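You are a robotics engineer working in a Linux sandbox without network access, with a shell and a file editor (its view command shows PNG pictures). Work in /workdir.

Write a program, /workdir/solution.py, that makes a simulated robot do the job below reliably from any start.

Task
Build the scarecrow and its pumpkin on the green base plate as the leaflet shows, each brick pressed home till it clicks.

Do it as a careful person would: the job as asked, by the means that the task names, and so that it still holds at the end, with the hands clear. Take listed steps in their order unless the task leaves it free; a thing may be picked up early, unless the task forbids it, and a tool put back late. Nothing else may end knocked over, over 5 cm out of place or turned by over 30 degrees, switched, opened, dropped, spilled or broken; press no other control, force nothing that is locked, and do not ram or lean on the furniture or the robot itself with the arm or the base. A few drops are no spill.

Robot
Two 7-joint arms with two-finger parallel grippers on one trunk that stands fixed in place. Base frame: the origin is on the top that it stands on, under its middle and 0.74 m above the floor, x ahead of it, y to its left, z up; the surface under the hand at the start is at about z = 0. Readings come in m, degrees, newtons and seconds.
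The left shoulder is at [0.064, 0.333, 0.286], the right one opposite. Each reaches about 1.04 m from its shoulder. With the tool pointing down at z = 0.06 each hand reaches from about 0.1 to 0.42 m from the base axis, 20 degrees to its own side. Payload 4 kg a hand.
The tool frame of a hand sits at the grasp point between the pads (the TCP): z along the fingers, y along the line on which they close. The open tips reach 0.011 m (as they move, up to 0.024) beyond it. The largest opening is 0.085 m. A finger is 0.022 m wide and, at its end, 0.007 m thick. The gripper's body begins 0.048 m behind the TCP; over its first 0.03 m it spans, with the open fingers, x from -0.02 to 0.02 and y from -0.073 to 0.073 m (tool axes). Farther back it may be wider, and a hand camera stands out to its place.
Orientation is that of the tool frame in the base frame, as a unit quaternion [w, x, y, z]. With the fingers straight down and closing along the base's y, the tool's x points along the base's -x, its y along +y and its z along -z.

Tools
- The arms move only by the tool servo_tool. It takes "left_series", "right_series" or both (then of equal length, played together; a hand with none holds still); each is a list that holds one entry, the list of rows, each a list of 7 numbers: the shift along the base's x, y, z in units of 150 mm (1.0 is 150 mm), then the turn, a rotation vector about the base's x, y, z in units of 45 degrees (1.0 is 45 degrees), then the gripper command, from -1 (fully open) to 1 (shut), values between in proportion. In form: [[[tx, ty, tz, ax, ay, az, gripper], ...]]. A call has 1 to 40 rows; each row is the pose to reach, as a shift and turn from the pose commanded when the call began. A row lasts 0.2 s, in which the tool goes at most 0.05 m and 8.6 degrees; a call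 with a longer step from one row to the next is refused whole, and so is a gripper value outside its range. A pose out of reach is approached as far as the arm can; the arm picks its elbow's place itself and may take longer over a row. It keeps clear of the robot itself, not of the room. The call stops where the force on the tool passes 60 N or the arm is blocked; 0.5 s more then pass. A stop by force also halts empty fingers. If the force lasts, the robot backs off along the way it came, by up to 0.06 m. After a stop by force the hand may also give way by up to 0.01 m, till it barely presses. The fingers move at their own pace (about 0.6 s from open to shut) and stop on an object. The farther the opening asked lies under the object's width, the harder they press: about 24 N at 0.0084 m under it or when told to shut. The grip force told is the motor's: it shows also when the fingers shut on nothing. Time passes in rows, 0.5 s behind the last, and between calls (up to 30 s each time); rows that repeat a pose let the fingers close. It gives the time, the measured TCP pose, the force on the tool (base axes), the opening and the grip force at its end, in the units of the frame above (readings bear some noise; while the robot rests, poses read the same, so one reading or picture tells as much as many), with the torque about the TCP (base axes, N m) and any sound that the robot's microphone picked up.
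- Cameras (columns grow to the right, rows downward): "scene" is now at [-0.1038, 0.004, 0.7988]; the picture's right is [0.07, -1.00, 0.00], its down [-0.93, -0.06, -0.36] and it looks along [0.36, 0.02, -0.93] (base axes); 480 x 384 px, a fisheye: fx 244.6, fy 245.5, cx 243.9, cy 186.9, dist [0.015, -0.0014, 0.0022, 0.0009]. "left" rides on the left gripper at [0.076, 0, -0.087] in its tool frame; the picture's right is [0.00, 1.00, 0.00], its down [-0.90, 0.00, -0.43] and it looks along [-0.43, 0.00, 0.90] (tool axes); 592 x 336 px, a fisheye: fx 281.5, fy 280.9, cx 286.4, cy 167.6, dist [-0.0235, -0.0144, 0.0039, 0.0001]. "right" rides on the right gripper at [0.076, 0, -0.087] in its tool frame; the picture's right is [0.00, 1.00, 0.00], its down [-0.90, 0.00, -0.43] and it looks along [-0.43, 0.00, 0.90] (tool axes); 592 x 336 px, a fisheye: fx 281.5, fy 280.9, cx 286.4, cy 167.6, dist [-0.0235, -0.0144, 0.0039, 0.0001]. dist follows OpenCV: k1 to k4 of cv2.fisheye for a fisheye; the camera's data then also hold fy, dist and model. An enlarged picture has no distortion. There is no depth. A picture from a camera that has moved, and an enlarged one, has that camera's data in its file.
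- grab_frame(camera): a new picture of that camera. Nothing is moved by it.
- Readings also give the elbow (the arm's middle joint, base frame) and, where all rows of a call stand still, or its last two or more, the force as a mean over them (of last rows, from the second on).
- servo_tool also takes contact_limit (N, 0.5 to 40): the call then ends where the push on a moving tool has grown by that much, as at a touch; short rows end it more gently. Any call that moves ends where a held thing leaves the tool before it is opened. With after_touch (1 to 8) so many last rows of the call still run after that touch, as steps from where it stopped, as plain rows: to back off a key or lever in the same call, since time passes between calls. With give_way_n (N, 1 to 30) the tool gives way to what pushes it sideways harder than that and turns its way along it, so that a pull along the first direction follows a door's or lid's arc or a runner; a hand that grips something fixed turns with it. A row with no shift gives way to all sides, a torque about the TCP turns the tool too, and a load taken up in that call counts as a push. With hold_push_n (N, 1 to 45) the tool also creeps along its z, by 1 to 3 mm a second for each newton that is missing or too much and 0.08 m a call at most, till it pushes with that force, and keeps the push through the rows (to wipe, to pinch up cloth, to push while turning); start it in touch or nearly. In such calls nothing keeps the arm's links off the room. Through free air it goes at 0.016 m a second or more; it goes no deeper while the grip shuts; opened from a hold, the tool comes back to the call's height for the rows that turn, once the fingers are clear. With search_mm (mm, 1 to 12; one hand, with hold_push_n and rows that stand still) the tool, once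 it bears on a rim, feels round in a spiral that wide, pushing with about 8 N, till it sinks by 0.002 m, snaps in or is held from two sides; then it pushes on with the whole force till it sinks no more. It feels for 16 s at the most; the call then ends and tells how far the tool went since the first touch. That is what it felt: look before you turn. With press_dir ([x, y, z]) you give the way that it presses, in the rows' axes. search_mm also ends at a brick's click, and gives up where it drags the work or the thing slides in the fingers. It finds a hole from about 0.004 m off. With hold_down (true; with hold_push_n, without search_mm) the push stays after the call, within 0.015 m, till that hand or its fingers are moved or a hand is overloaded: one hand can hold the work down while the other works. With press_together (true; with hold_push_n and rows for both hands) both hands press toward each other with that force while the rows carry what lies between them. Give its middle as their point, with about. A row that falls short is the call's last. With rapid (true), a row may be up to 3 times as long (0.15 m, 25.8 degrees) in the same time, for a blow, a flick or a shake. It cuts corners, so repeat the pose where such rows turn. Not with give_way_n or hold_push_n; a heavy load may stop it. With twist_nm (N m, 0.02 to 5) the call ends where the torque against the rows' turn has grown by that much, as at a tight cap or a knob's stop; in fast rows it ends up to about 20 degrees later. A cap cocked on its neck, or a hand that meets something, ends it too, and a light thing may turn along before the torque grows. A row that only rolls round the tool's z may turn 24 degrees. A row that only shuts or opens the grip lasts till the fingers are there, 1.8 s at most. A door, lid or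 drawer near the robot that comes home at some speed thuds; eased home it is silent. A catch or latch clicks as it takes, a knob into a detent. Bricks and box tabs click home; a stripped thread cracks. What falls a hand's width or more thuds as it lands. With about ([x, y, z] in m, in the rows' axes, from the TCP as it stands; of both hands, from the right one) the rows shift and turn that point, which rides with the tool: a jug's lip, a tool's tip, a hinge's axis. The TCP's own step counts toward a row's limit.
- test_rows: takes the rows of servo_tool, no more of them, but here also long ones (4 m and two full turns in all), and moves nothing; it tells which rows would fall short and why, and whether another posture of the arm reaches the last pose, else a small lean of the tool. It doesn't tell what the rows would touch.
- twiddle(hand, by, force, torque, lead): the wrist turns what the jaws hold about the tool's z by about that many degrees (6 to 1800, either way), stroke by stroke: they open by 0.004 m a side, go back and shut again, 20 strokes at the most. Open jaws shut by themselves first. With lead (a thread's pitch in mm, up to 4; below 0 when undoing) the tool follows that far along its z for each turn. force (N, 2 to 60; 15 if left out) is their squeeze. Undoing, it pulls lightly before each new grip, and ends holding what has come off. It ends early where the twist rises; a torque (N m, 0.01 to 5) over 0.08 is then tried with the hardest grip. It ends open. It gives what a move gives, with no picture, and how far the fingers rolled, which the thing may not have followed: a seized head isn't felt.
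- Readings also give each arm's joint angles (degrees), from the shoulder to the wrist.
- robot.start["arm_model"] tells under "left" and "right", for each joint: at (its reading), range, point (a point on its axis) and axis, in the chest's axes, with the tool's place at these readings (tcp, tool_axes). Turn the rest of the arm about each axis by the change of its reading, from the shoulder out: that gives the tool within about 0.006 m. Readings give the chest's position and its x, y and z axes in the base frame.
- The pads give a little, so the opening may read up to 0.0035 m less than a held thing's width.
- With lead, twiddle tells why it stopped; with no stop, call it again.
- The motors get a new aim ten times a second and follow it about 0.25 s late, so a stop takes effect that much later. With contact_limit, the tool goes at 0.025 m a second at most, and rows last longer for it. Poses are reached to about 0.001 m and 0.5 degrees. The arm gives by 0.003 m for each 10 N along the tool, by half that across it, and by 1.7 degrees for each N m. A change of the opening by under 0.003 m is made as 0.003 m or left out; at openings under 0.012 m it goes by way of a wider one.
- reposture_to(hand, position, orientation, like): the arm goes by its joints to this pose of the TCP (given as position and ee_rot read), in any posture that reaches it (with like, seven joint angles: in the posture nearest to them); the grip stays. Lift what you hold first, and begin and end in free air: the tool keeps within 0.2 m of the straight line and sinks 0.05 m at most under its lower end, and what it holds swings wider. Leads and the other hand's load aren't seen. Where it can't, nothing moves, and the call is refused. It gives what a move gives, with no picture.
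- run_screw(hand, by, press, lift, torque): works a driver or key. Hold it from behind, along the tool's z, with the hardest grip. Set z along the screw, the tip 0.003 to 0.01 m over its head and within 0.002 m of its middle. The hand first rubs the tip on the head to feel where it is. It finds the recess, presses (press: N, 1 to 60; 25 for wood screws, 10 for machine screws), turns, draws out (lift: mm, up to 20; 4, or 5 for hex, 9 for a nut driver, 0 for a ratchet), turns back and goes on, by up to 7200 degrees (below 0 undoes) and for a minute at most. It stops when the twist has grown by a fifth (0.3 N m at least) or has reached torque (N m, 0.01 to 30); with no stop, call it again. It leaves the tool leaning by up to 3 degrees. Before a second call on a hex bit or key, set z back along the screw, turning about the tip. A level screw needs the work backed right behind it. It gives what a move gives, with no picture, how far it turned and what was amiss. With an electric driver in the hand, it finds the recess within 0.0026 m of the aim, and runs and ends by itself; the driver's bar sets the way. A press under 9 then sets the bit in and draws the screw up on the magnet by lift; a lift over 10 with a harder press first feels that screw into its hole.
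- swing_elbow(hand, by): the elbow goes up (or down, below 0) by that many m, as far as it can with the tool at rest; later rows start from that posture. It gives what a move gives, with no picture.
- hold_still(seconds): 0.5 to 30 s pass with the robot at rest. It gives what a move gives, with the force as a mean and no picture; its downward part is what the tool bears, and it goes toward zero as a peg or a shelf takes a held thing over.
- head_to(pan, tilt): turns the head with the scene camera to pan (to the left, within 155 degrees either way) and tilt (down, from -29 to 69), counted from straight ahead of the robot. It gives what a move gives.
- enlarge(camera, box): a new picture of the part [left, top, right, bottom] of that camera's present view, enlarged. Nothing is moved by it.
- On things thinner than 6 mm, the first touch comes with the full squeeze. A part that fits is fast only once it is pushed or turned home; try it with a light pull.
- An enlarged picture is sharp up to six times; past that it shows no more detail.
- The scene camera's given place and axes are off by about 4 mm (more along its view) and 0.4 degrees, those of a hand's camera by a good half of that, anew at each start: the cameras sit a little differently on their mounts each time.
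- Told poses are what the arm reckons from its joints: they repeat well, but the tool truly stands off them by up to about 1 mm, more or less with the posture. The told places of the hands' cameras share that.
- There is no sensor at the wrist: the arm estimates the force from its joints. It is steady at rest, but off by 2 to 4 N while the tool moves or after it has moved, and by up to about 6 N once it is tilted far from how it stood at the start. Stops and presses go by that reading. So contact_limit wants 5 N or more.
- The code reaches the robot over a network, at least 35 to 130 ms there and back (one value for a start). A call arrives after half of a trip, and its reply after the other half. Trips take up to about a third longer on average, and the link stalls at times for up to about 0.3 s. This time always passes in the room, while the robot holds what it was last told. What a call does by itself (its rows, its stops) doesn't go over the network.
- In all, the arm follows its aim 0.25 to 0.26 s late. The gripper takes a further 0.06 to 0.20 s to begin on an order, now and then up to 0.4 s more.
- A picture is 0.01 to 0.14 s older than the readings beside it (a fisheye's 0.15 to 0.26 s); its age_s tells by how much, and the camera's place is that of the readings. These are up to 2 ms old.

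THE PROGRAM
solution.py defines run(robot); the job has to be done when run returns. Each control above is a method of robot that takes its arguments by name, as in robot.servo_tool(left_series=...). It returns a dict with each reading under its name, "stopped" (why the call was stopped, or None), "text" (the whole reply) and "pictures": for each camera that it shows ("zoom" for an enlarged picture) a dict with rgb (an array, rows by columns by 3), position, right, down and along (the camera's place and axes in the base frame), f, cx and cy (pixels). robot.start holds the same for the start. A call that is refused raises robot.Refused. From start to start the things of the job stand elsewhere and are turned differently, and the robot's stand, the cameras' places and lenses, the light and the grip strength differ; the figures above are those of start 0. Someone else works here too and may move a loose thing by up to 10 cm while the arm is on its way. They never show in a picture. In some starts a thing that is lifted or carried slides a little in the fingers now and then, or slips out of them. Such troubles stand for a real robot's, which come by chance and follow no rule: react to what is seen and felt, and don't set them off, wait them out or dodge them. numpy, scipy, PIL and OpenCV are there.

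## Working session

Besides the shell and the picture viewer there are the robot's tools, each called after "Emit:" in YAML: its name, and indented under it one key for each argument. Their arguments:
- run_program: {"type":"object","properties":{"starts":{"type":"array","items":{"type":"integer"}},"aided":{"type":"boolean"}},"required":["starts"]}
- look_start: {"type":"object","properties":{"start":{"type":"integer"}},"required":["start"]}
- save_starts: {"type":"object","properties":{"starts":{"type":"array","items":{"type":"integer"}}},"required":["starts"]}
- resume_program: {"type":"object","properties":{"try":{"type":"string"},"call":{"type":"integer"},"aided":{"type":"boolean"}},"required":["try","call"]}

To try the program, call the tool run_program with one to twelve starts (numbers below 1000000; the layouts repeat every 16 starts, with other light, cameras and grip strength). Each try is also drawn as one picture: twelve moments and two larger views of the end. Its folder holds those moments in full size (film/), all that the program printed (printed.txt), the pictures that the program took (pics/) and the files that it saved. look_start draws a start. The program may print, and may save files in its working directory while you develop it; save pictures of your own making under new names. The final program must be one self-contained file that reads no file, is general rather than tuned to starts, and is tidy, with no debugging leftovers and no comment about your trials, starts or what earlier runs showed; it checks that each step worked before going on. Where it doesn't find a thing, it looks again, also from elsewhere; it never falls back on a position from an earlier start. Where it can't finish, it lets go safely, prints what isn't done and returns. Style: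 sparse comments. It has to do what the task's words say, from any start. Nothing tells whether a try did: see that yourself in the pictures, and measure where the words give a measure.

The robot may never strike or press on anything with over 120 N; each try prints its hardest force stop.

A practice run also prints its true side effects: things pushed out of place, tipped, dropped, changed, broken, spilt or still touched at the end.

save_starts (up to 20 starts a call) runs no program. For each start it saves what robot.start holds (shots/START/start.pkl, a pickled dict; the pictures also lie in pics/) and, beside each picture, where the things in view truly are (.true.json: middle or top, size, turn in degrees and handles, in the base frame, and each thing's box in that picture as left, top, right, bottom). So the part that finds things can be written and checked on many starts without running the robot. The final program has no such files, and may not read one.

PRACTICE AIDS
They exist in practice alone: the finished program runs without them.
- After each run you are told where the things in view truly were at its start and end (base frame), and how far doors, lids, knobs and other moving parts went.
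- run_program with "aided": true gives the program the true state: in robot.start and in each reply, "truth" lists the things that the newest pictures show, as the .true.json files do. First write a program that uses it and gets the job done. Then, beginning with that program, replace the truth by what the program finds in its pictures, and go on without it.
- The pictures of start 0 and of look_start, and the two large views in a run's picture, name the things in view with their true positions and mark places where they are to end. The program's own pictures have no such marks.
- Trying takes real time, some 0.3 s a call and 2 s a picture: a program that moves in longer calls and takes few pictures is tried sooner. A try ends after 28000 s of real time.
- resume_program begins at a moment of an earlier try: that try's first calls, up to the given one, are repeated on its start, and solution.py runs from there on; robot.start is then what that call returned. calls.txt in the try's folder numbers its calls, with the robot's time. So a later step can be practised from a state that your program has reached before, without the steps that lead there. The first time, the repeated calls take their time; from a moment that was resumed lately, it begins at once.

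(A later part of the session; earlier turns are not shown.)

```bash
cd /workdir && cat src/25_finding.py src/27_things.py src/30_motion.py
```

```text
# ---------------------------------------------------------------- finding bricks

# Bounds of log(red / green), log(green / blue) and log(brightness), against the grey of the board.
COLOURS = {
    "green": ((-3.0, -0.9), (0.3, 1.8), (-1.8, 0.3)),
    "brown": ((0.38, 0.8), (0.4, 1.5), (-1.9, -0.5)),
    "blue": ((-2.5, -0.3), (-1.6, -0.5), (-1.6, 0.4)),
    "red": ((1.05, 2.8), (-0.2, 1.1), (-1.3, 0.4)),
    "yellow": ((0.15, 0.47), (1.4, 3.2), (-0.7, 0.6)),
    "orange": ((0.55, 1.0), (1.15, 2.6), (-0.8, 0.6)),
    "black": ((-0.3, 0.35), (-0.4, 0.7), (-4.0, -1.3)),
}
COLOUR_BLUR = np.array([0.07, 0.18, 0.18])
SEARCH_GRAIN = 0.001
DIRECTIONS = 8


def likeness(rgb, white, colour):
    logs = np.log((rgb + 8) / (white + 8))
    tint = np.stack([logs[..., 0] - logs[..., 1], logs[..., 1] - logs[..., 2],
                     np.log((rgb.max(-1) + 8) / (white.mean() + 8))], -1)
    low, high = np.array(COLOURS[colour]).T
    return np.exp(-0.5 * (((tint - np.clip(tint, low, high)) / COLOUR_BLUR) ** 2).sum(-1)).astype(np.float32)


def ring(pixels, outward, count=28):
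    """Points spread along the outline of some pixels, moved outward."""
    hull = cv2.convexHull(pixels.astype(np.float32))[:, 0]
    sides = np.roll(hull, -1, 0) - hull
    ends = np.cumsum(np.linalg.norm(sides, axis=1))
    along = (np.arange(count) + 0.5) / count * ends[-1]
    k = np.searchsorted(ends, along)
    way = unit(sides[k])
    return hull[k] + sides[k] - way * (ends[k] - along)[:, None] + outward * np.c_[way[:, 1], -way[:, 0]]


class Matcher:
    """Scores the poses of one kind of brick in a picture, at all shifts within a radius."""

    def __init__(self, view, kind, centre, radius):
        self.kind, self.reach = kind, int(radius / SEARCH_GRAIN)
        self.view = view.patch(centre, SEARCH_GRAIN, self.reach + int(1.25 * kind.radius / SEARCH_GRAIN) + 24)
        rgb = self.view.smooth
        bright = np.linalg.norm(rgb, axis=2)
        down, right = np.gradient(rgb, axis=(0, 1))
        maps = []
        for angle in np.arange(DIRECTIONS) * np.pi / DIRECTIONS:
            c, s = np.cos(angle), np.sin(angle)
            excess = np.linalg.norm(c * down - s * right, axis=2) - 1.2 * np.linalg.norm(c * right + s * down, axis=2)
            excess = np.maximum(excess, 0) / (bright + 25)
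            maps.append(cv2.GaussianBlur(excess / (excess + 0.05), (0, 0), 0.8))
        wide = cv2.GaussianBlur(bright, (0, 0), 3.5)
        maps.append(np.clip(4 * (wide - cv2.GaussianBlur(bright, (0, 0), 1.0)) / (wide + 25), -0.5, 1))
        maps.append(likeness(rgb, view.white, kind.colour))
        maps = np.array(maps, np.float32)
        maps[:, cv2.dilate(self.view.covered().astype(np.uint8), None) > 0] = np.r_[[0.15] * DIRECTIONS, 0, 0.4][:, None]
        self.windows = sliding_window_view(maps, (2 * self.reach + 1,) * 2, axis=(1, 2))

    def match(self, frame):
        """The best score of an attitude, and its pose at that shift."""
        view, kind = self.view, self.kind
        eye = apply(inverse(frame), view.eye)
        edges = kind.sketch.seen_from(eye)
        pixels = view.project(apply(frame, edges[:, :3]))
        along = view.project(apply(frame, edges[:, :3] + 0.001 * edges[:, 3:6])) - pixels
        direction = np.round(np.arctan2(along[:, 1], along[:, 0]) / np.pi * DIRECTIONS) % DIRECTIONS
        parts = [(pixels, direction, 1.0),
                 (ring(view.project(apply(frame, kind.body.corners())), -2.5), DIRECTIONS + 1, 0.5),
                 (ring(view.project(apply(frame, kind.hull.corners())), 2.5), DIRECTIONS + 1, -0.5)]
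        if eye[2] > 0.3 * np.linalg.norm(eye):
            parts.append((view.project(apply(frame, kind.studs)), DIRECTIONS, 0.25))
        score = 0
        for pixels, channel, weight in parts:
            column, row = np.clip(np.round(pixels - self.reach), 0, self.windows.shape[1] - 1).astype(int).T
            score = score + weight * self.windows[np.asarray(channel, int), row, column].mean(0)
        row, column = np.unravel_index(score.argmax(), score.shape)
        pixel = view.project(frame[:3, 3]) + [column - self.reach, row - self.reach]
        return score[row, column], pose(view.on_plane(pixel, frame[2, 3]), frame[:3, :3])


def merit_of(kind, fit):
    """From 0 to 1: how well the edges, the studs and the colour of a fitted brick bear it out."""
    view, grain = fit.view, fit.view.grain(fit.frame[:3, 3])
    hues = []
    for solid, outward in ((kind.body, -0.0025), (kind.hull, 0.003)):
        pixels = ring(view.project(apply(fit.frame, solid.corners())), outward / grain, 48)
        points = view.eye + view.rays(pixels) * grain * view.f
        points = points[view.shows(points)]
        hues.append(likeness(view.colours(points), view.white, kind.colour).mean() if len(points) > 4 else 0.3)
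    merit = 0.45 * fit.support[EDGE] + 0.2 * fit.support[HOLE] + 0.35 * (hues[0] - hues[1])
    return merit * min(1.0, 0.5 + 0.6 * fit.shown)


class Brick:
    """A loose brick, and how sure the sight of it was."""

    def __init__(self, kind, frame, merit=1.0):
        self.kind, self.frame, self.merit = kind, frame, merit

    @property
    def middle(self):
        return apply(self.frame, self.kind.body.frame[:3, 3])

    @property
    def solid(self):
        return self.kind.hull.placed(self.frame)


def resting(kind, attitude, point, floor):
    """The pose of a brick with its middle over a point and its lowest corner at the floor's height."""
    frame = pose(point, attitude[:3, :3]) @ inverse(kind.body.frame)
    return shift(z=floor - apply(frame, kind.hull.corners())[:, 2].min()) @ frame


def locate(view, kind, point, radius, floor):
    """The best match for a kind of brick within a radius of a point; floor(point) is the height it lies at."""
    matcher = Matcher(view, kind, point, radius)
    step = np.clip(np.degrees(0.002 / kind.radius), 3, 8)
    yaws = np.arange(0, kind.turns[1], step)
    first = [matcher.match(resting(kind, turn(Z, yaw), point, floor(point))) for yaw in yaws]
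    scores = np.array([score for score, _ in first])
    peaks = np.flatnonzero((scores >= np.roll(scores, 1)) & (scores >= np.roll(scores, -1)))
    peaks = peaks[np.argsort(-scores[peaks])][:2]
    if scores.max() < 0.3:
        return None
    guesses = []
    steepest = min(30.0, np.degrees(0.6 * BOARD_SIZE[2] / kind.b))
    for k in peaks:
        middle = apply(first[k][1], kind.body.frame[:3, 3])
        guesses.append(matcher.match(resting(kind, turn(Z, yaws[k]), middle, floor(middle))))
        for way, slope, yaw in itertools.product(range(0, 360, 45), (0.5, 1.1), yaws[k] + np.array([-step, 0, step])):
            attitude = turn(turn(Z, yaws[k] + way)[:3, 0], slope * steepest) @ turn(Z, yaw)
            score, frame = matcher.match(resting(kind, attitude, middle, 0.0))
            guesses.append((score - 0.01, frame))
    guesses.sort(key=lambda guess: -guess[0])
    found = [refine(view, kind, frame) for _, frame in guesses[:3]]
    return max(found, key=lambda brick: brick.merit)


def refine(view, kind, frame):
    fit = Fit(view, kind.shape, frame, (0.005, 0.005, 0.005, 8, 8, 8), 0.002)
    fit = Fit(view, kind.shape, fit.frame, (0.004, 0.004, 0.003, 5, 5, 5), 0.001)
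    return Brick(kind, fit.frame, merit_of(kind, fit))


def coloured_spots(view, colour):
    """Points on the table that stand out from their surroundings in a colour."""
    middle = view.on_plane(np.array(view.rgb.shape[1::-1]) / 2, 0.015)
    scale = min(1.0, view.grain(middle) / 0.002)
    small = cv2.resize(view.smooth, None, fx=scale, fy=scale, interpolation=cv2.INTER_AREA)
    free = cv2.resize((~view.covered()).astype(np.float32), small.shape[1::-1], interpolation=cv2.INTER_AREA)
    like = likeness(small, view.white, colour) * free
    size = 0.001 * scale / view.grain(middle)
    inner = cv2.GaussianBlur(like, (0, 0), 7 * size)
    strength = inner - (0 if colour == "green" else cv2.GaussianBlur(like, (0, 0), 40 * size))
    peaks = (strength > 0.3) & (strength == cv2.dilate(strength, np.ones((int(24 * size) | 1,) * 2)))
    pixels = np.argwhere(peaks)[np.argsort(-strength[peaks]), ::-1]
    return view.on_plane((pixels + 0.5) / scale - 0.5, 0.018)


def bricks_in(view, kinds, floor, wanted):
    """All bricks of some kinds that a picture shows, at the points for which wanted(point) holds."""
    found = []
    for colour in dict.fromkeys(kind.colour for kind in kinds):
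        for point in coloured_spots(view, colour):
            taken = any(b.kind.colour == colour and b.solid.distance(point) < 0.008 for b in found)
            if wanted(point) and not taken:
                seen = [locate(view, kind, point, kind.radius, floor) for kind in KINDS if kind.colour == colour]
                seen = [brick for brick in seen if brick and brick.merit > 0.4 and brick.solid.distance(point) < 0.01]
                if seen:
                    found.append(max(seen, key=lambda brick: brick.merit))
    return found


# ---------------------------------------------------------------- finding the board, the leaflet and the bin

def border(length, width, grow, z=0.0):
    """Points along the four sides of a rectangle, without its corners, each moved outward."""
    t = np.linspace(-0.42, 0.42, 8)[:, None]
    sides = [t * length * X + s * (width / 2 + grow) * Y for s in (-1, 1)]
    sides += [t * width * Y + s * (length / 2 + grow) * X for s in (-1, 1)]
    return np.vstack(sides) + z * Z


SHEET = shift(z=LEAFLET_HEIGHT / 2) @ turn(X, np.degrees(np.arctan2(LEAFLET_HEIGHT, LEAFLET_RUN)))
SHEET_LENGTH = np.hypot(LEAFLET_HEIGHT, LEAFLET_RUN)


# Probes: points that look pale, and for each two more of which at least one looks warm.

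def board_probes(d):
    return np.array([border(*BOARD_SIZE[:2], grow, BOARD_SIZE[2]) for grow in (-d, d, d)])


def leaflet_probes(d):
    return apply(SHEET, [border(LEAFLET_WIDTH, SHEET_LENGTH, grow) for grow in (-d, d, d)])


def bin_probes(d):
    length, width, height = BIN_SIZE
    wall, contents = border(length, width, -0.006, 0.75 * height), border(length / 3, width / 3, 0, height / 2)
    return np.array([np.vstack([wall, wall])] + [np.vstack([border(length, width, d, z), contents]) for z in (height, 0)])


def paleness(view, grey):
    """1 where a picture is about as pale as a given grey, -1 where it is as warm as wood, else 0."""
    warmth = np.log((view.smooth[..., 0] + 8) / (view.smooth[..., 2] + 8) * (grey[2] + 8) / (grey[0] + 8))
    result = np.interp(warmth, (-0.25, -0.1, 0.24, 0.42), (0, 1, 1, -1)) * ~view.covered()
    return np.pad(result[1:-1, 1:-1], 1).astype(np.float32)


def find_pale(view, pale, probes, period, allowed):
    """The pose of a pale thing on the wooden table, and a score up to 1."""
    matrix = view.frame[:3, :3].astype(np.float32)

    def ranked(places, yaws, d):
        points = probes(d)
        offsets = (places - view.eye).astype(np.float32) @ matrix
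        results = []
        for yaw in yaws:
            p = offsets[:, None] + apply(turn(Z, yaw), points.reshape(-1, 3)).astype(np.float32) @ matrix
            values = view.sample(pale, view.f * p[..., :2] / p[..., 2:] + view.centre).reshape(-1, *points.shape[:2])
            scores = (values[:, 0] - np.minimum(values[:, 1], values[:, 2])).mean(1) / 2
            results.append(np.c_[scores, places[:, :2], np.full(len(places), yaw)])
        results = np.vstack(results)
        return results[np.argsort(-results[:, 0])]

    def refined(guess):
        for step, d in ((0.005, 0.008), (0.0015, 0.004)):
            around = np.mgrid[-5:6, -5:6, 0:1].reshape(3, -1).T * step
            guess = ranked(around + [*guess[1:3], 0], guess[3] + np.arange(-5, 6) * step * 200, d)[0]
        return guess

    places = np.mgrid[0.1:1.1:0.02, -0.95:0.95:0.02, 0:1].reshape(3, -1).T
    guesses, found = ranked(places[allowed(places)], np.arange(0, period, 5), 0.018), []
    for _ in range(5):
        found.append(refined(guesses[0]))
        guesses = guesses[(apart(guesses[:, 1:], guesses[0, 1:]) > 0.04) | (np.abs(wrap(guesses[:, 3] - guesses[0, 3])) > 20)]
    score, x, y, yaw = max(found, key=lambda guess: guess[0])
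    return shift(x, y) @ turn(Z, yaw), score


# ---------------------------------------------------------------- the arms

SAFE_HEIGHT = 0.35
ROW_SHIFT, ROW_TURN = 0.04, 7.5
SIDE_STIFFNESS = 2000  # N/m
OUTWARD_GIVE = 0.85  # how far a loaded hand gives outward for its way up, per metre of reach


def straight(a, b, step=ROW_SHIFT):
    """Poses from a (left out) to b, a row apart."""
    distance, angle = gap(b, a)
    count = int(np.ceil(max(distance / step, angle / ROW_TURN, 1e-3)))
    return [moved(a, difference(b, a) * k / count) for k in range(1, count + 1)]


def split_turn(a, b):
    """The turn from a to b as a tilt (rotation vector) and a following spin about the vertical (degrees)."""
    x, y, z, w = Rotation.from_matrix(b[:3, :3] @ a[:3, :3].T).as_quat()
    spin = wrap(np.degrees(2 * np.arctan2(z, w)))
    return rotation_vector(turn(Z, -spin)[:3, :3] @ b[:3, :3] @ a[:3, :3].T), spin


class Chain:
    """An arm's kinematics, to foresee where its joints go."""

    def __init__(self, model, chest):
        self.rest = np.radians(model["at"])
        self.points = apply(chest, model["point"])
        self.axes = unit(np.array(model["axis"]) @ chest[:3, :3].T)
        self.tool = chest @ pose(model["tcp"], np.array(model["tool_axes"]).T)
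        self.low, self.high = np.radians(np.array(model["range"]) + [3, -3]).T
        self.low[3] = np.radians(16)
        self.shoulder = np.r_[self.points[0, :2], self.points[1, 2]]

    def forward(self, joints):
        matrix, origin = np.eye(3), np.zeros(3)
        points, axes = [], []
        for point, axis, angle in zip(self.points, self.axes, joints - self.rest):
            points.append(matrix @ point + origin)
            axes.append(matrix @ axis)
            matrix = matrix @ rotation(axis * angle)
            origin = points[-1] - matrix @ point
        return pose(origin, matrix) @ self.tool, np.array(points), np.array(axes)

    def solve(self, joints, target, rounds=3):
        for _ in range(rounds):
            tool, points, axes = self.forward(joints)
            error = difference(target, tool)
            jacobian = np.c_[np.cross(axes, tool[:3, 3] - points), axes].T
            joints = joints + jacobian.T @ np.linalg.solve(jacobian @ jacobian.T + 1e-5 * np.eye(6), error)
        return joints, points, np.abs(error).max()

    def track(self, joints, path):
        """The joints at the end of a path and points along the forearm on the way; None if out of range."""
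        low, high = np.minimum(self.low, joints - 0.02), np.maximum(self.high, joints + 0.02)
        forearm = []
        for target in path:
            before = joints
            joints, points, error = self.solve(joints, target)
            if error > 0.004 or (joints < low).any() or (joints > high).any() or np.abs(joints - before).max() > 0.6:
                return None
            forearm.append(np.linspace(points[3], points[5], 6))
        return joints, np.vstack(forearm)

    def polar(self, point):
        x, y = point[:2] - self.shoulder[:2]
        return np.hypot(x, y), np.degrees(np.arctan2(y, x))

    def at(self, radius, azimuth, z):
        return np.r_[self.shoulder[:2] + radius * turn(Z, azimuth)[:2, 0], z]

    def toward(self, azimuth):
        return pose(self.at(0.5, azimuth, SAFE_HEIGHT)) @ turn(Z, azimuth - 180) @ DOWN

    def stretch(self, tool):
        return np.linalg.norm(apply(tool, -WRIST_DEPTH * Z) - self.shoulder)

    def raised(self, tool, z, straighten=False):
        """The pose lifted to a height, and drawn in if the arm would be too short there."""
        result = shift(z=z - tool[2, 3]) @ tool
        if straighten:
            back = np.r_[0, 0, 0, split_turn(tool, DOWN)[0]] * np.clip((z - tool[2, 3]) / 0.22, 0, 1)
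            result = moved(result @ shift(z=-0.6 * WRIST_DEPTH), back) @ shift(z=0.6 * WRIST_DEPTH)
            result[2, 3] = z
        inward = unit((self.shoulder - apply(tool, -WRIST_DEPTH * Z)) * [1, 1, 0])
        limit = max(0.7, self.stretch(tool))
        for _ in range(60):
            if self.stretch(result) <= limit:
                break
            result = pose(0.005 * inward) @ result
        return result

    def perch(self, tool):
        """An upright pose high above a tool pose, and the plain elbow-up posture for it."""
        radius, azimuth = self.polar(apply(tool, -0.5 * WRIST_DEPTH * Z))
        roll = np.clip(wrap(split_turn(DOWN, tool)[1] - azimuth + 180), -165, 165)
        target = pose(self.at(np.clip(radius, 0.36, 0.55), azimuth, SAFE_HEIGHT)) @ turn(Z, azimuth + roll - 180) @ DOWN
        joints = np.radians([azimuth * np.sign(self.axes[0, 2]), 20, 0, 70, 0, 90, 0])
        upright, _, axes = self.forward(joints)
        joints[6] = np.radians(split_turn(upright, target)[1]) * np.sign(axes[6, 2])
        return target, self.solve(joints, target, 8)[0]

    def crossings(self, a, b):
        """Ways from a to b: in a line or round the shoulder, spinning the short or the long way."""
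        tilt, short = split_turn(a, b)
        (radius_a, azimuth_a), (radius_b, azimuth_b) = self.polar(a[:3, 3]), self.polar(b[:3, 3])
        for spin, round_about in itertools.product((short, short - np.copysign(360, short)), (False, True)):
            length = np.linalg.norm(b[:3, 3] - a[:3, 3])
            if round_about:
                length += max(radius_a, radius_b) * np.radians(abs(azimuth_b - azimuth_a)) * 0.4
            angle = np.hypot(spin, np.degrees(np.linalg.norm(tilt)))
            count = int(np.ceil(max(length / ROW_SHIFT, angle / ROW_TURN, 1e-3)))
            path = []
            for t in np.arange(1, count + 1) / count:
                position = a[:3, 3] + t * (b[:3, 3] - a[:3, 3])
                if round_about:
                    position = self.at(radius_a + t * (radius_b - radius_a),
                                       azimuth_a + t * (azimuth_b - azimuth_a), position[2])
                path.append(pose(position, rotation(Z * np.radians(spin) * t) @ rotation(tilt * t) @ a[:3, :3]))
            yield path

    def routes(self, joints, a, b, skin, solids):
        """Free and reachable paths from a to b (up, across, down), lowest first, each with its last joints."""
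        lowest = max(a[2, 3], b[2, 3])
        room_a, room_b = (min(0.012, clearance(apply(end, skin), solids)) - 0.002 for end in (a, b))
        heights = np.arange(lowest, max(lowest, SAFE_HEIGHT) + 0.03, 0.05)
        for straighten, z in itertools.product((False, True), heights):
            over_a, over_b = self.raised(a, z, straighten), self.raised(b, z, straighten)
            up, down = straight(a, over_a), straight(over_b, b)
            if clearance(swept(up, skin), solids) < room_a or clearance(swept(down, skin), solids) < room_b:
                continue
            near = gap(over_a, over_b)[0] < 0.03 and gap(over_a, over_b)[1] < 10
            for across in self.crossings(over_a, over_b):
                if clearance(swept(across, skin), solids) < (min(room_a, room_b) if near else 0.015):
                    continue
                path = up + across + across[-1:] + down
                result = self.track(joints, path)
                if result and clearance(result[1], solids, 0.06) >= 0.055:
                    yield path, result[0]


class Lens:
    """A camera that takes enlarged, distortion-free pictures."""

    def __init__(self, robot, name):
        self.robot, self.name = robot, name
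        self.data = robot.start["pictures"][name]
        self.correction, self.white = np.eye(4), None

    def picture(self, frame, points):
        """A view that takes in the points, and the camera's pose as the robot tells it."""
        data = self.data
        p = apply(inverse(frame), points)
        angle = np.minimum(np.arctan2(np.hypot(p[:, 0], p[:, 1]), p[:, 2]), 1.3)
        bent = angle * (1 + sum(k * angle ** (2 * n + 2) for n, k in enumerate(data["dist"])))
        pixels = unit(p[:, :2]) * bent[:, None] * data["f"] + [data["cx"], data["cy"]]
        size = np.array(data["rgb"].shape[1::-1])
        half = np.clip(np.ptp(pixels, axis=0).max() / 2, 30, size.min() / 2 - 1)
        middle = np.clip((pixels.min(0) + pixels.max(0)) / 2, half, size - 1 - half)
        box = [int(v) for v in (*(middle - half), *(middle + half))]
        zoom = self.robot.enlarge(camera=self.name, box=box)["pictures"]["zoom"]
        told = camera_frame(zoom)
        view = View(np.asarray(zoom["rgb"]), told @ self.correction, zoom["f"], zoom["cx"], zoom["cy"])
        view.white = self.white
        return view, told


class Arm:
    def __init__(self, robot, name):
        self.robot, self.name, self.reply = robot, name, robot.start
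        chest = pose(robot.start["chest position"], np.array(robot.start["chest axes"]).T)
        self.chain = Chain(robot.start["arm_model"][name], chest)
        self.lens = Lens(robot, name)
        self.aim, self.opening = self.tool, FULL_OPENING
        self.parked = self.calibrated = False
        self.clicks = self.pops = 0

    def reading(self, what):
        return self.reply[f"{self.name}_{what}"]

    @property
    def tool(self):
        w, x, y, z = self.reading("ee_rot")
        return pose(self.reading("position"), Rotation.from_quat([x, y, z, w]).as_matrix())

    @property
    def joints(self):
        return np.radians(self.reading("joint angles"))

    @property
    def width(self):
        return self.reading("width")

    @property
    def force(self):
        return np.array(self.reading("wrist_force"))

    def series(self, path):
        grip = float(np.clip(1 - 2 * self.opening / FULL_OPENING, -1, 1))
        steps = [difference(target, self.aim) / np.repeat([0.15, np.pi / 4], 3) for target in path]
        return {f"{self.name}_series": [[[*map(float, step), grip] for step in steps]]}

    def first_part(self, path):
        turned = [gap(target, self.aim)[1] > 165 for target in path[:40]]
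        return turned.index(True) if any(turned) else len(turned)

    def can_follow(self, path):
        return "fall short" not in self.robot.test_rows(**self.series(path[:self.first_part(path)]))["text"]

    def follow(self, path, **options):
        """Plays a path, one pose a row. Returns why it stopped early, or None."""
        self.parked = False
        while path:
            count = self.first_part(path)
            self.reply = self.robot.servo_tool(**self.series(path[:count]), **options)
            self.aim, path = path[count - 1], path[count:]
            self.clicks += self.reply.get("heard", "").count("click")
            self.pops += self.reply.get("heard", "").count("pop")
            note_reply(self, options)  #D
            stopped = self.reply["stopped"] or ("out of reach" if "out of reach" in self.reply["text"] else None)
            if stopped:
                self.aim = self.tool
                return stopped
        return None

    def go(self, path):
        stopped = self.follow(path)
        if stopped:
            raise Trouble(f"the {self.name} arm stopped: {stopped}")

    def settle(self, target):
        """Goes to a pose nearby, making up for the lag that the joints' friction leaves."""
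        path = straight(self.aim, moved(self.aim, difference(target, self.tool)), 0.01)
        self.go(path + path[-1:])

    def press(self, most, lowest):
        """Presses straight down, step by step, till a click, a force or a height. Returns whether it clicked."""
        rest, clicks = self.force, self.clicks
        give = Z + OUTWARD_GIVE * (self.aim[:3, 3] - self.chain.shoulder) * [1, 1, 0]
        curve = []  #D
        for _ in range(40):
            force = self.force - rest
            curve.append((self.tool[:3, 3], force))  #D
            if self.clicks > clicks or force[2] > most or self.tool[2, 3] < lowest:
                break
            step = -0.002 * Z if force[2] < 2 else force * [1, 1, 0] / SIDE_STIFFNESS - 0.002 * give
            self.go([pose(step) @ self.aim] * 2)
        note_curve(curve, self.clicks - clicks)  #D
        return self.clicks > clicks

    def back_off(self, height):
        """Takes the load off a pressing hand and lifts it straight up."""
        free = self.tool
        self.go(straight(self.aim, free, 0.006) + straight(free, shift(z=height) @ free, 0.015))

    def grip(self, opening):
        self.opening = opening
        self.follow([self.aim])

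    def reposture(self, target, joints):
        x, y, z, w = Rotation.from_matrix(target[:3, :3]).as_quat()
        self.parked = False
        self.reply = self.robot.reposture_to(hand=self.name, position=target[:3, 3].tolist(),
                                             orientation=[float(v) for v in (w, x, y, z)],
                                             like=np.degrees(joints).tolist())
        self.aim = self.tool
        if gap(self.tool, target)[0] > 0.01:
            raise Trouble(f"the {self.name} arm did not get to its new posture")

    def body(self):
        """Rough solids for the links and the hand."""
        _, points, _ = self.chain.forward(self.joints)
        links = [rod(points[a], points[b], radius) for a, b, radius in ((1, 3, 0.055), (3, 5, 0.05))]
        return links + [solid.placed(self.tool) for solid in HAND_BODY + finger_solids(self.width)]

    def look(self, points):
        view, told = self.lens.picture(self.tool @ CAMERA_MOUNT, points)
        view.tool = told @ inverse(CAMERA_MOUNT)
        view.screens = [s.placed(view.tool).grown(0.001) for s in finger_solids(self.width)]
        return view
```

```bash
cd /workdir && cat src/40_world.py src/50_planning.py
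```

```text
# ---------------------------------------------------------------- the table and what is on it

class Step:
    """A brick of the leaflet: its middle in studs from the plate's middle, and the height it stands at."""

    def __init__(self, name, kind, across, back, height, angle=0):
        self.name, self.kind = name, kind
        self.seat = shift(across * PITCH, back * PITCH, height + kind.height) @ turn(Z, angle)


STEPS = [
    Step("left boot", FOOT, -2, 0.5, 0, 90),
    Step("right boot", FOOT, 2, 0.5, 0, 90),
    Step("left leg", LEG, -2, 1, BRICK_HEIGHT),
    Step("right leg", LEG, 2, 1, BRICK_HEIGHT),
    Step("hips", HIPS, 0, 1, 2 * BRICK_HEIGHT),
    Step("chest", CHEST, 0, 1, 3 * BRICK_HEIGHT),
    Step("arms", ARMS, 0, 1, 4 * BRICK_HEIGHT),
    Step("left hand", HAND, -3, 1, 5 * BRICK_HEIGHT),
    Step("right hand", HAND, 3, 1, 5 * BRICK_HEIGHT),
    Step("head", ROUND, 0, 1, 5 * BRICK_HEIGHT),
    Step("brim", BRIM, 0, 1, 6 * BRICK_HEIGHT),
    Step("hat", HAT, 0, 1, 6 * BRICK_HEIGHT + PLATE_HEIGHT),
    Step("pumpkin", ROUND, 0, -2, 0),
]

TABLE = block((-2, 2), (-2, 2), (-1, 0))
BOARD, TUB = (Solid(shift(z=size[2] / 2), np.array(size) / 2) for size in (BOARD_SIZE, BIN_SIZE))
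BIN = [TUB, TUB.grown([-0.035, -0.035, 0.025])]
LEAFLET = [Solid(SHEET @ shift(z=-0.03), (LEAFLET_WIDTH / 2, SHEET_LENGTH / 2, 0.03)),
           block((-LEAFLET_WIDTH / 2, LEAFLET_WIDTH / 2), (0.03, 0.12), (0, LEAFLET_HEIGHT / 2))]
MAST = [rod((0, 0, 0), (0, 0, 0.06), 0.052), block((-0.12, 0.072), (-0.027, 0.027), (0.055, 0.115)),
        rod((0, 0, 0.1), (-0.125, 0, 0.66), 0.022)]


class World:
    def __init__(self, shoulders):
        self.plate = self.board = self.leaflet = self.bin = None
        self.built, self.loose = [], []
        self.trunk = list(MAST)
        for shoulder in shoulders:
            self.trunk += [rod(shoulder * [1, 1, 0], shoulder, 0.05), rod(shoulder - 0.06 * Z, shoulder + 0.05 * Z, 0.072)]

    def structure(self):
        """The plate with the bricks that are on it, in the plate's frame."""
        parts = [BASE.shape] + [step.kind.shape.placed(step.seat) for step in self.built]
        return Shape(np.vstack([part.edges for part in parts]), [s for part in parts for s in part.solids])

    def tower(self):
        return [step.kind.hull.placed(self.plate @ step.seat) for step in self.built]

    def top(self):
        return self.plate[2, 3] + STUD_HEIGHT + max([0] + [step.seat[2, 3] for step in self.built])

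    def furniture(self):
        solids = [] if self.leaflet is None else [s.placed(self.leaflet) for s in LEAFLET]
        return solids + ([] if self.bin is None else [s.placed(self.bin) for s in BIN])

    def ground(self):
        return [TABLE] + ([] if self.board is None else [BOARD.grown([0.003, 0.003, 0]).placed(self.board)])

    def things(self, but=None):
        solids = self.trunk + [s.grown(0.004) for s in self.furniture()]
        if self.plate is not None:
            solids += [BASE.hull.placed(self.plate)] + self.tower()
        return solids + [brick.solid for brick in self.loose if brick is not but]

    def solids(self, but=None):
        return self.ground() + self.things(but)

    def off_board(self, point):
        """How far a point is beyond the board's edge; below zero on the board."""
        if self.board is None:
            return np.inf
        return (np.abs(apply(inverse(self.board), point))[..., :2] - BOARD.half[:2]).max(-1)

    def floor(self, point):
        return BOARD_SIZE[2] if self.off_board(point) < 0 else 0.0

    def free_spots(self, brick):
        """Places on the board with the most room round them."""
        grid = np.mgrid[-0.28:0.29:0.035, -0.06:0.07:0.03, BOARD_SIZE[2]:1].reshape(3, -1).T
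        points = apply(self.board, grid)
        room = np.min([solid.distance(points + 0.01 * Z) for solid in self.things(brick)], 0)
        room = np.minimum(room, 0.03 - self.off_board(points)) - brick.kind.radius
        return [(point, min(space, 0.05)) for point, space in zip(points, room) if space > 0.02]

    def nudge(self, offset):
        """Shifts all that the head camera placed."""
        for name in ("board", "leaflet", "bin"):
            if getattr(self, name) is not None:
                setattr(self, name, pose(offset) @ getattr(self, name))
        for brick in self.loose:
            brick.frame = pose(offset) @ brick.frame


# ---------------------------------------------------------------- choosing grasps

LOOKING_DISTANCE = 0.075
RELEASE_GAP = 0.004
SEATING_TILTS = (0, -10, 10, -18, 18, -25, 25, -32, 32)
AXES = np.vstack([np.eye(3), -np.eye(3)])


def upward(kind, frame):
    """The direction in the brick that points up."""
    up = AXES[(AXES @ frame[2, :3]).argmax()]
    return unit(frame[2, :3] * [1, 1, 0]) if kind.cylinder and not up[2] else up


def extent(solid, direction):
    if solid.cylinder:
        return np.hypot(*direction[:2]) * solid.half[0] + abs(direction[2]) * solid.half[2]
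    return np.abs(direction) @ solid.half


class Grasp:
    """The tool's pose in the brick's frame, and the fingers' opening on the way there."""

    def __init__(self, tool, width, opening, cost):
        self.tool, self.width, self.opening, self.cost = tool, width, opening, cost


def grasps(kind, frame, tilts):
    up = upward(kind, frame)
    box = kind.body if up[2] > 0 else kind.hull
    if kind.cylinder:
        closings = [turn(Z, a)[:3, 0] for a in range(0, 360, 15)] if up[2] else [np.cross(up, Z), np.cross(Z, up)]
    else:
        closings = [axis for axis in AXES if not axis @ up]
    height = 2 * extent(box, up)
    depths = {height - 0.0012: 0} if height < 0.012 else {min(height - 0.006, 0.024): 0, min(height - 0.0105, 0.018): 0.6}
    for closing in closings:
        width, along = 2 * extent(box, closing), np.cross(up, closing)
        spare = extent(box, along) - 0.01
        offsets = [0.0] + [s * d for d in (0.006, 0.016, 0.032, 0.048) if d < spare and not kind.cylinder for s in (1, -1)]
        for tilt, offset, depth, space in itertools.product(tilts, offsets, depths, (0.008, 0.0035)):
            matrix = np.c_[along, closing, -up] @ turn(Y, tilt)[:3, :3]
            slope = abs(np.sin(np.radians(tilt)))
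            if width + 2 * space > FULL_OPENING or depth - 0.011 * slope < 0.001:
                continue
            tip = box.frame[:3, 3] + along * (offset + 0.007 * matrix[:, 2] @ along)
            tip = tip + up * (height / 2 - depth + 0.011 * slope)
            cost = abs(tilt) * (0.15 if height < 0.012 else 0.04) + 120 * abs(offset) + depths[depth]
            cost += 20 * max(width - 0.032, 0) + (0.5 if space < 0.005 else 0)
            yield Grasp(pose(tip - matrix[:, 2] * tip_reach(width), matrix), width, width + 2 * space, cost)


def cargo_skin(kind, grasp):
    return np.vstack([hand_skin(grasp.width), apply(inverse(grasp.tool), kind.skin)])


def lifted(tool):
    return shift(z=0.025) @ tool @ shift(z=-0.025)


class Goal:
    """Where a brick is to go; with no step it is only put down."""

    def __init__(self, frame, step=None, cost=0.0):
        self.frame, self.step, self.cost = frame, step, cost


class Plan:
    def __init__(self, arm, brick, grasp, goal, cost):
        self.arm, self.brick, self.grasp, self.goal, self.cost = arm, brick, grasp, goal, cost
        self.tool = brick.frame @ grasp.tool
        self.approach = self.tool @ shift(z=-LOOKING_DISTANCE)


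class Planner:
    def __init__(self, world):
        self.world = world
        self.barred = []

    def above(self, goal, kind, held):
        """The tool's pose from which a held brick goes straight down to its goal."""
        rise = 0.045
        if goal.step:
            rise = max(rise, self.world.top() + 0.025 + kind.height - goal.frame[2, 3])
        return shift(z=rise) @ goal.frame @ inverse(held)

    def strain(self, arm, tool):
        """A cost for working near the ends of the arm's reach."""
        stretch = arm.chain.stretch(tool)
        if not 0.25 < stretch < 0.726 or any(a is arm and gap(tool, t)[0] < 0.03 and gap(tool, t)[1] < 12 for a, t in self.barred):
            return np.inf
        return 12 * max(stretch - 0.64, 0) + 12 * max(0.3 - stretch, 0)

    def arrival(self, arm, target, opening, solids):
        """The joints with which the empty hand gets to a pose, or None."""
        if gap(arm.aim, target)[0] < 0.05 and gap(arm.aim, target)[1] < 20:
            start, joints = arm.aim, arm.joints
        else:
            start, joints = arm.chain.perch(target)
        route = next(arm.chain.routes(joints, start, target, hand_skin(opening), solids), None)
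        return route and route[1]

    def delivery(self, arm, joints, start, kind, grasp, goal, solids):
        """Whether a held brick can be brought to its goal."""
        tool, above = goal.frame @ grasp.tool, self.above(goal, kind, inverse(grasp.tool))
        routes = arm.chain.routes(joints, start, above, cargo_skin(kind, grasp), solids)
        return any(arm.chain.track(end, straight(above, shift(z=-0.008) @ tool)) for _, end in itertools.islice(routes, 3))

    def best_goal(self, arm, joints, start, kind, grasp, goals, solids):
        options = []
        for goal in goals:
            tool = goal.frame @ grasp.tool
            options.append((goal.cost + self.strain(arm, tool) + 0.003 * gap(tool, start)[1], goal, tool))
        tries = 0
        for cost, goal, tool in sorted(options, key=lambda option: option[0]):
            if np.isinf(cost) or tries == 3:
                break
            opening = grasp.width + 2 * RELEASE_GAP
            if all(hand_room(shift(z=z) @ tool, opening, solids) > 0.0005 for z in (0, 0.02, 0.05, 0.09)):
                tries += 1
                if self.delivery(arm, joints, start, kind, grasp, goal, solids):
                    return cost, goal
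        return np.inf, None

    def plan(self, brick, arms, goals, tilts, limit=np.inf):
        """The cheapest way to pick a brick and bring it to one of goals(grasp), or None."""
        things, ground = self.world.things(brick), self.world.ground()
        options = []
        for grasp, arm in itertools.product(grasps(brick.kind, brick.frame, tilts), arms):
            tool = brick.frame @ grasp.tool
            cost = grasp.cost + self.strain(arm, tool) + (0.4 if arm.parked else 0)
            if gap(arm.aim, tool)[0] < 0.13:
                cost += min(0.02 * gap(arm.aim, tool)[1], 0.7)
            options.append((cost, arm, grasp, tool))
        best, tries = None, 0
        for cost, arm, grasp, tool in sorted(options, key=lambda option: option[0]):
            if cost >= limit or tries == 60:
                break
            room = min(hand_room(tool @ shift(z=-back), grasp.opening, things) for back in (0, 0.012, 0.03))
            cost += 400 * max(0.005 - room, 0)
            if room < 0.0005 or cost >= limit or hand_room(tool, grasp.width + 0.006, ground) < 0.0003 \
                    or hand_room(tool, grasp.opening, ground) < 0.0003:
                continue
            ends = [goal for goal in goals(grasp) if np.isfinite(self.strain(arm, goal.frame @ grasp.tool))
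                    and hand_room(goal.frame @ grasp.tool, grasp.width + 2 * RELEASE_GAP, ground + things) > 0.0005]
            if not ends:
                continue
            tries += 1
            approach = tool @ shift(z=-LOOKING_DISTANCE)
            joints = self.arrival(arm, approach, grasp.opening, self.world.solids())
            result = joints is not None and arm.chain.track(joints, straight(approach, tool) + straight(tool, lifted(tool)))
            if result:
                more, goal = self.best_goal(arm, result[0], lifted(tool), brick.kind, grasp, ends, ground + things)
                if cost + more < limit:
                    limit = cost + more
                    best = Plan(arm, brick, grasp, goal, limit)
                    limit -= 0.15
        return best

    def seats(self, step):
        return [Goal(self.world.plate @ step.seat @ turn(Z, angle), step) for angle in step.kind.turns]

    def resting_places(self, brick, arms):
        """A few free points on the board that both the given arms and the building arm reach well."""
        def merit(spot):
            point, room = spot
            reach = min(abs(arm.chain.polar(point)[0] - 0.45) for arm in arms)
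            return 20 * room - 6 * max(reach - 0.1, 0) - 2 * apart(point, self.world.plate[:3, 3])
        chosen = []
        for point, _ in sorted(self.world.free_spots(brick), key=merit, reverse=True):
            if len(chosen) < 4 and all(np.linalg.norm(point - other) > 0.06 for other in chosen):
                chosen.append(point)
        return chosen

    def put_downs(self, brick, attitude, points):
        return [Goal(resting(brick.kind, turn(Z, yaw) @ attitude, point, point[2]), cost=0.2 * k)
                for k, point in enumerate(points) for yaw in range(0, 360, 60)]

    def toward(self, step, brick, arms):
        """The next move that gets a brick nearer to its seat: straight there, or to a better place first."""
        seats = self.seats(step)
        return self.plan(brick, arms, lambda grasp: seats, SEATING_TILTS, limit=3.5) or self.aside(brick, arms)

    def aside(self, brick, arms):
        goals = self.put_downs(brick, np.eye(4), self.resting_places(brick, arms))
        return self.plan(brick, arms, lambda grasp: goals, (0, -12, 12, -24, 24, -34, 34, -44, 44))

    def choose_facing(self, arms):
        """The plate looks the same both ways round: take the way in which the pumpkin is easiest to set."""
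        world, step = self.world, STEPS[-1]
        loose, world.loose, world.built = world.loose, [], STEPS[:-1]
        options = []
        for plate in (world.plate, world.plate @ turn(Z, 180)):
            world.plate = plate
            stand_in = Brick(step.kind, None)
            stand_in.frame = resting(step.kind, np.eye(4), self.resting_places(stand_in, arms)[0], BOARD_SIZE[2])
            plan = self.plan(stand_in, arms, lambda grasp: self.seats(step), SEATING_TILTS)
            options.append((plan.cost if plan else np.inf, plate))
        world.plate, world.loose, world.built = min(options, key=lambda option: option[0])[1], loose, []
        return [round(o[0], 1) for o in options]  #D

    def boxed_in(self, brick, arms):
        """Whether the scarecrow, once it has grown, will be in the way of picking this brick."""
        world = self.world
        if apart(brick.middle, world.plate[:3, 3]) > 0.2:
            return False
        built, loose = world.built, world.loose
        last = max(k for k, step in enumerate(STEPS) if step.kind is brick.kind)
        world.built, world.loose = STEPS[:last], [brick]
        plan = self.toward(STEPS[last], brick, arms)
        world.built, world.loose = built, loose
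        return plan is None or plan.cost > 2.4

    def viewpoints(self, arm, point, distance, lowest, unlike=None):
        """Tool poses from which the hand's camera sees a point, the easiest first."""
        solids = self.world.solids()
        walls = self.world.trunk + self.world.furniture()
        options = []
        for yaw, tilt in itertools.product(range(0, 360, 30), (0, -20, 20, -40, 35)):
            attitude = turn(Z, yaw) @ DOWN @ turn(Y, tilt)
            tool = pose(point - apply(attitude @ CAMERA_MOUNT, distance * Z)) @ attitude
            roll = wrap(yaw + 180 - arm.chain.polar(tool[:3, 3])[1])
            if tool[2, 3] > lowest and (unlike is None or gap(tool, unlike)[1] > 110):
                options.append((self.strain(arm, tool) + 0.03 * abs(tilt) + 0.006 * abs(abs(roll) - 60), tool))
        for cost, tool in sorted(options, key=lambda option: option[0]):
            eye = apply(tool, CAMERA_MOUNT[:3, 3])
            if np.isfinite(cost) and hand_room(tool, FULL_OPENING, solids) > 0.015 \
                    and hidden(disc(point, 0.03), eye, walls).mean() < 0.3 \
                    and self.arrival(arm, tool, FULL_OPENING, solids) is not None:
                yield tool
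```

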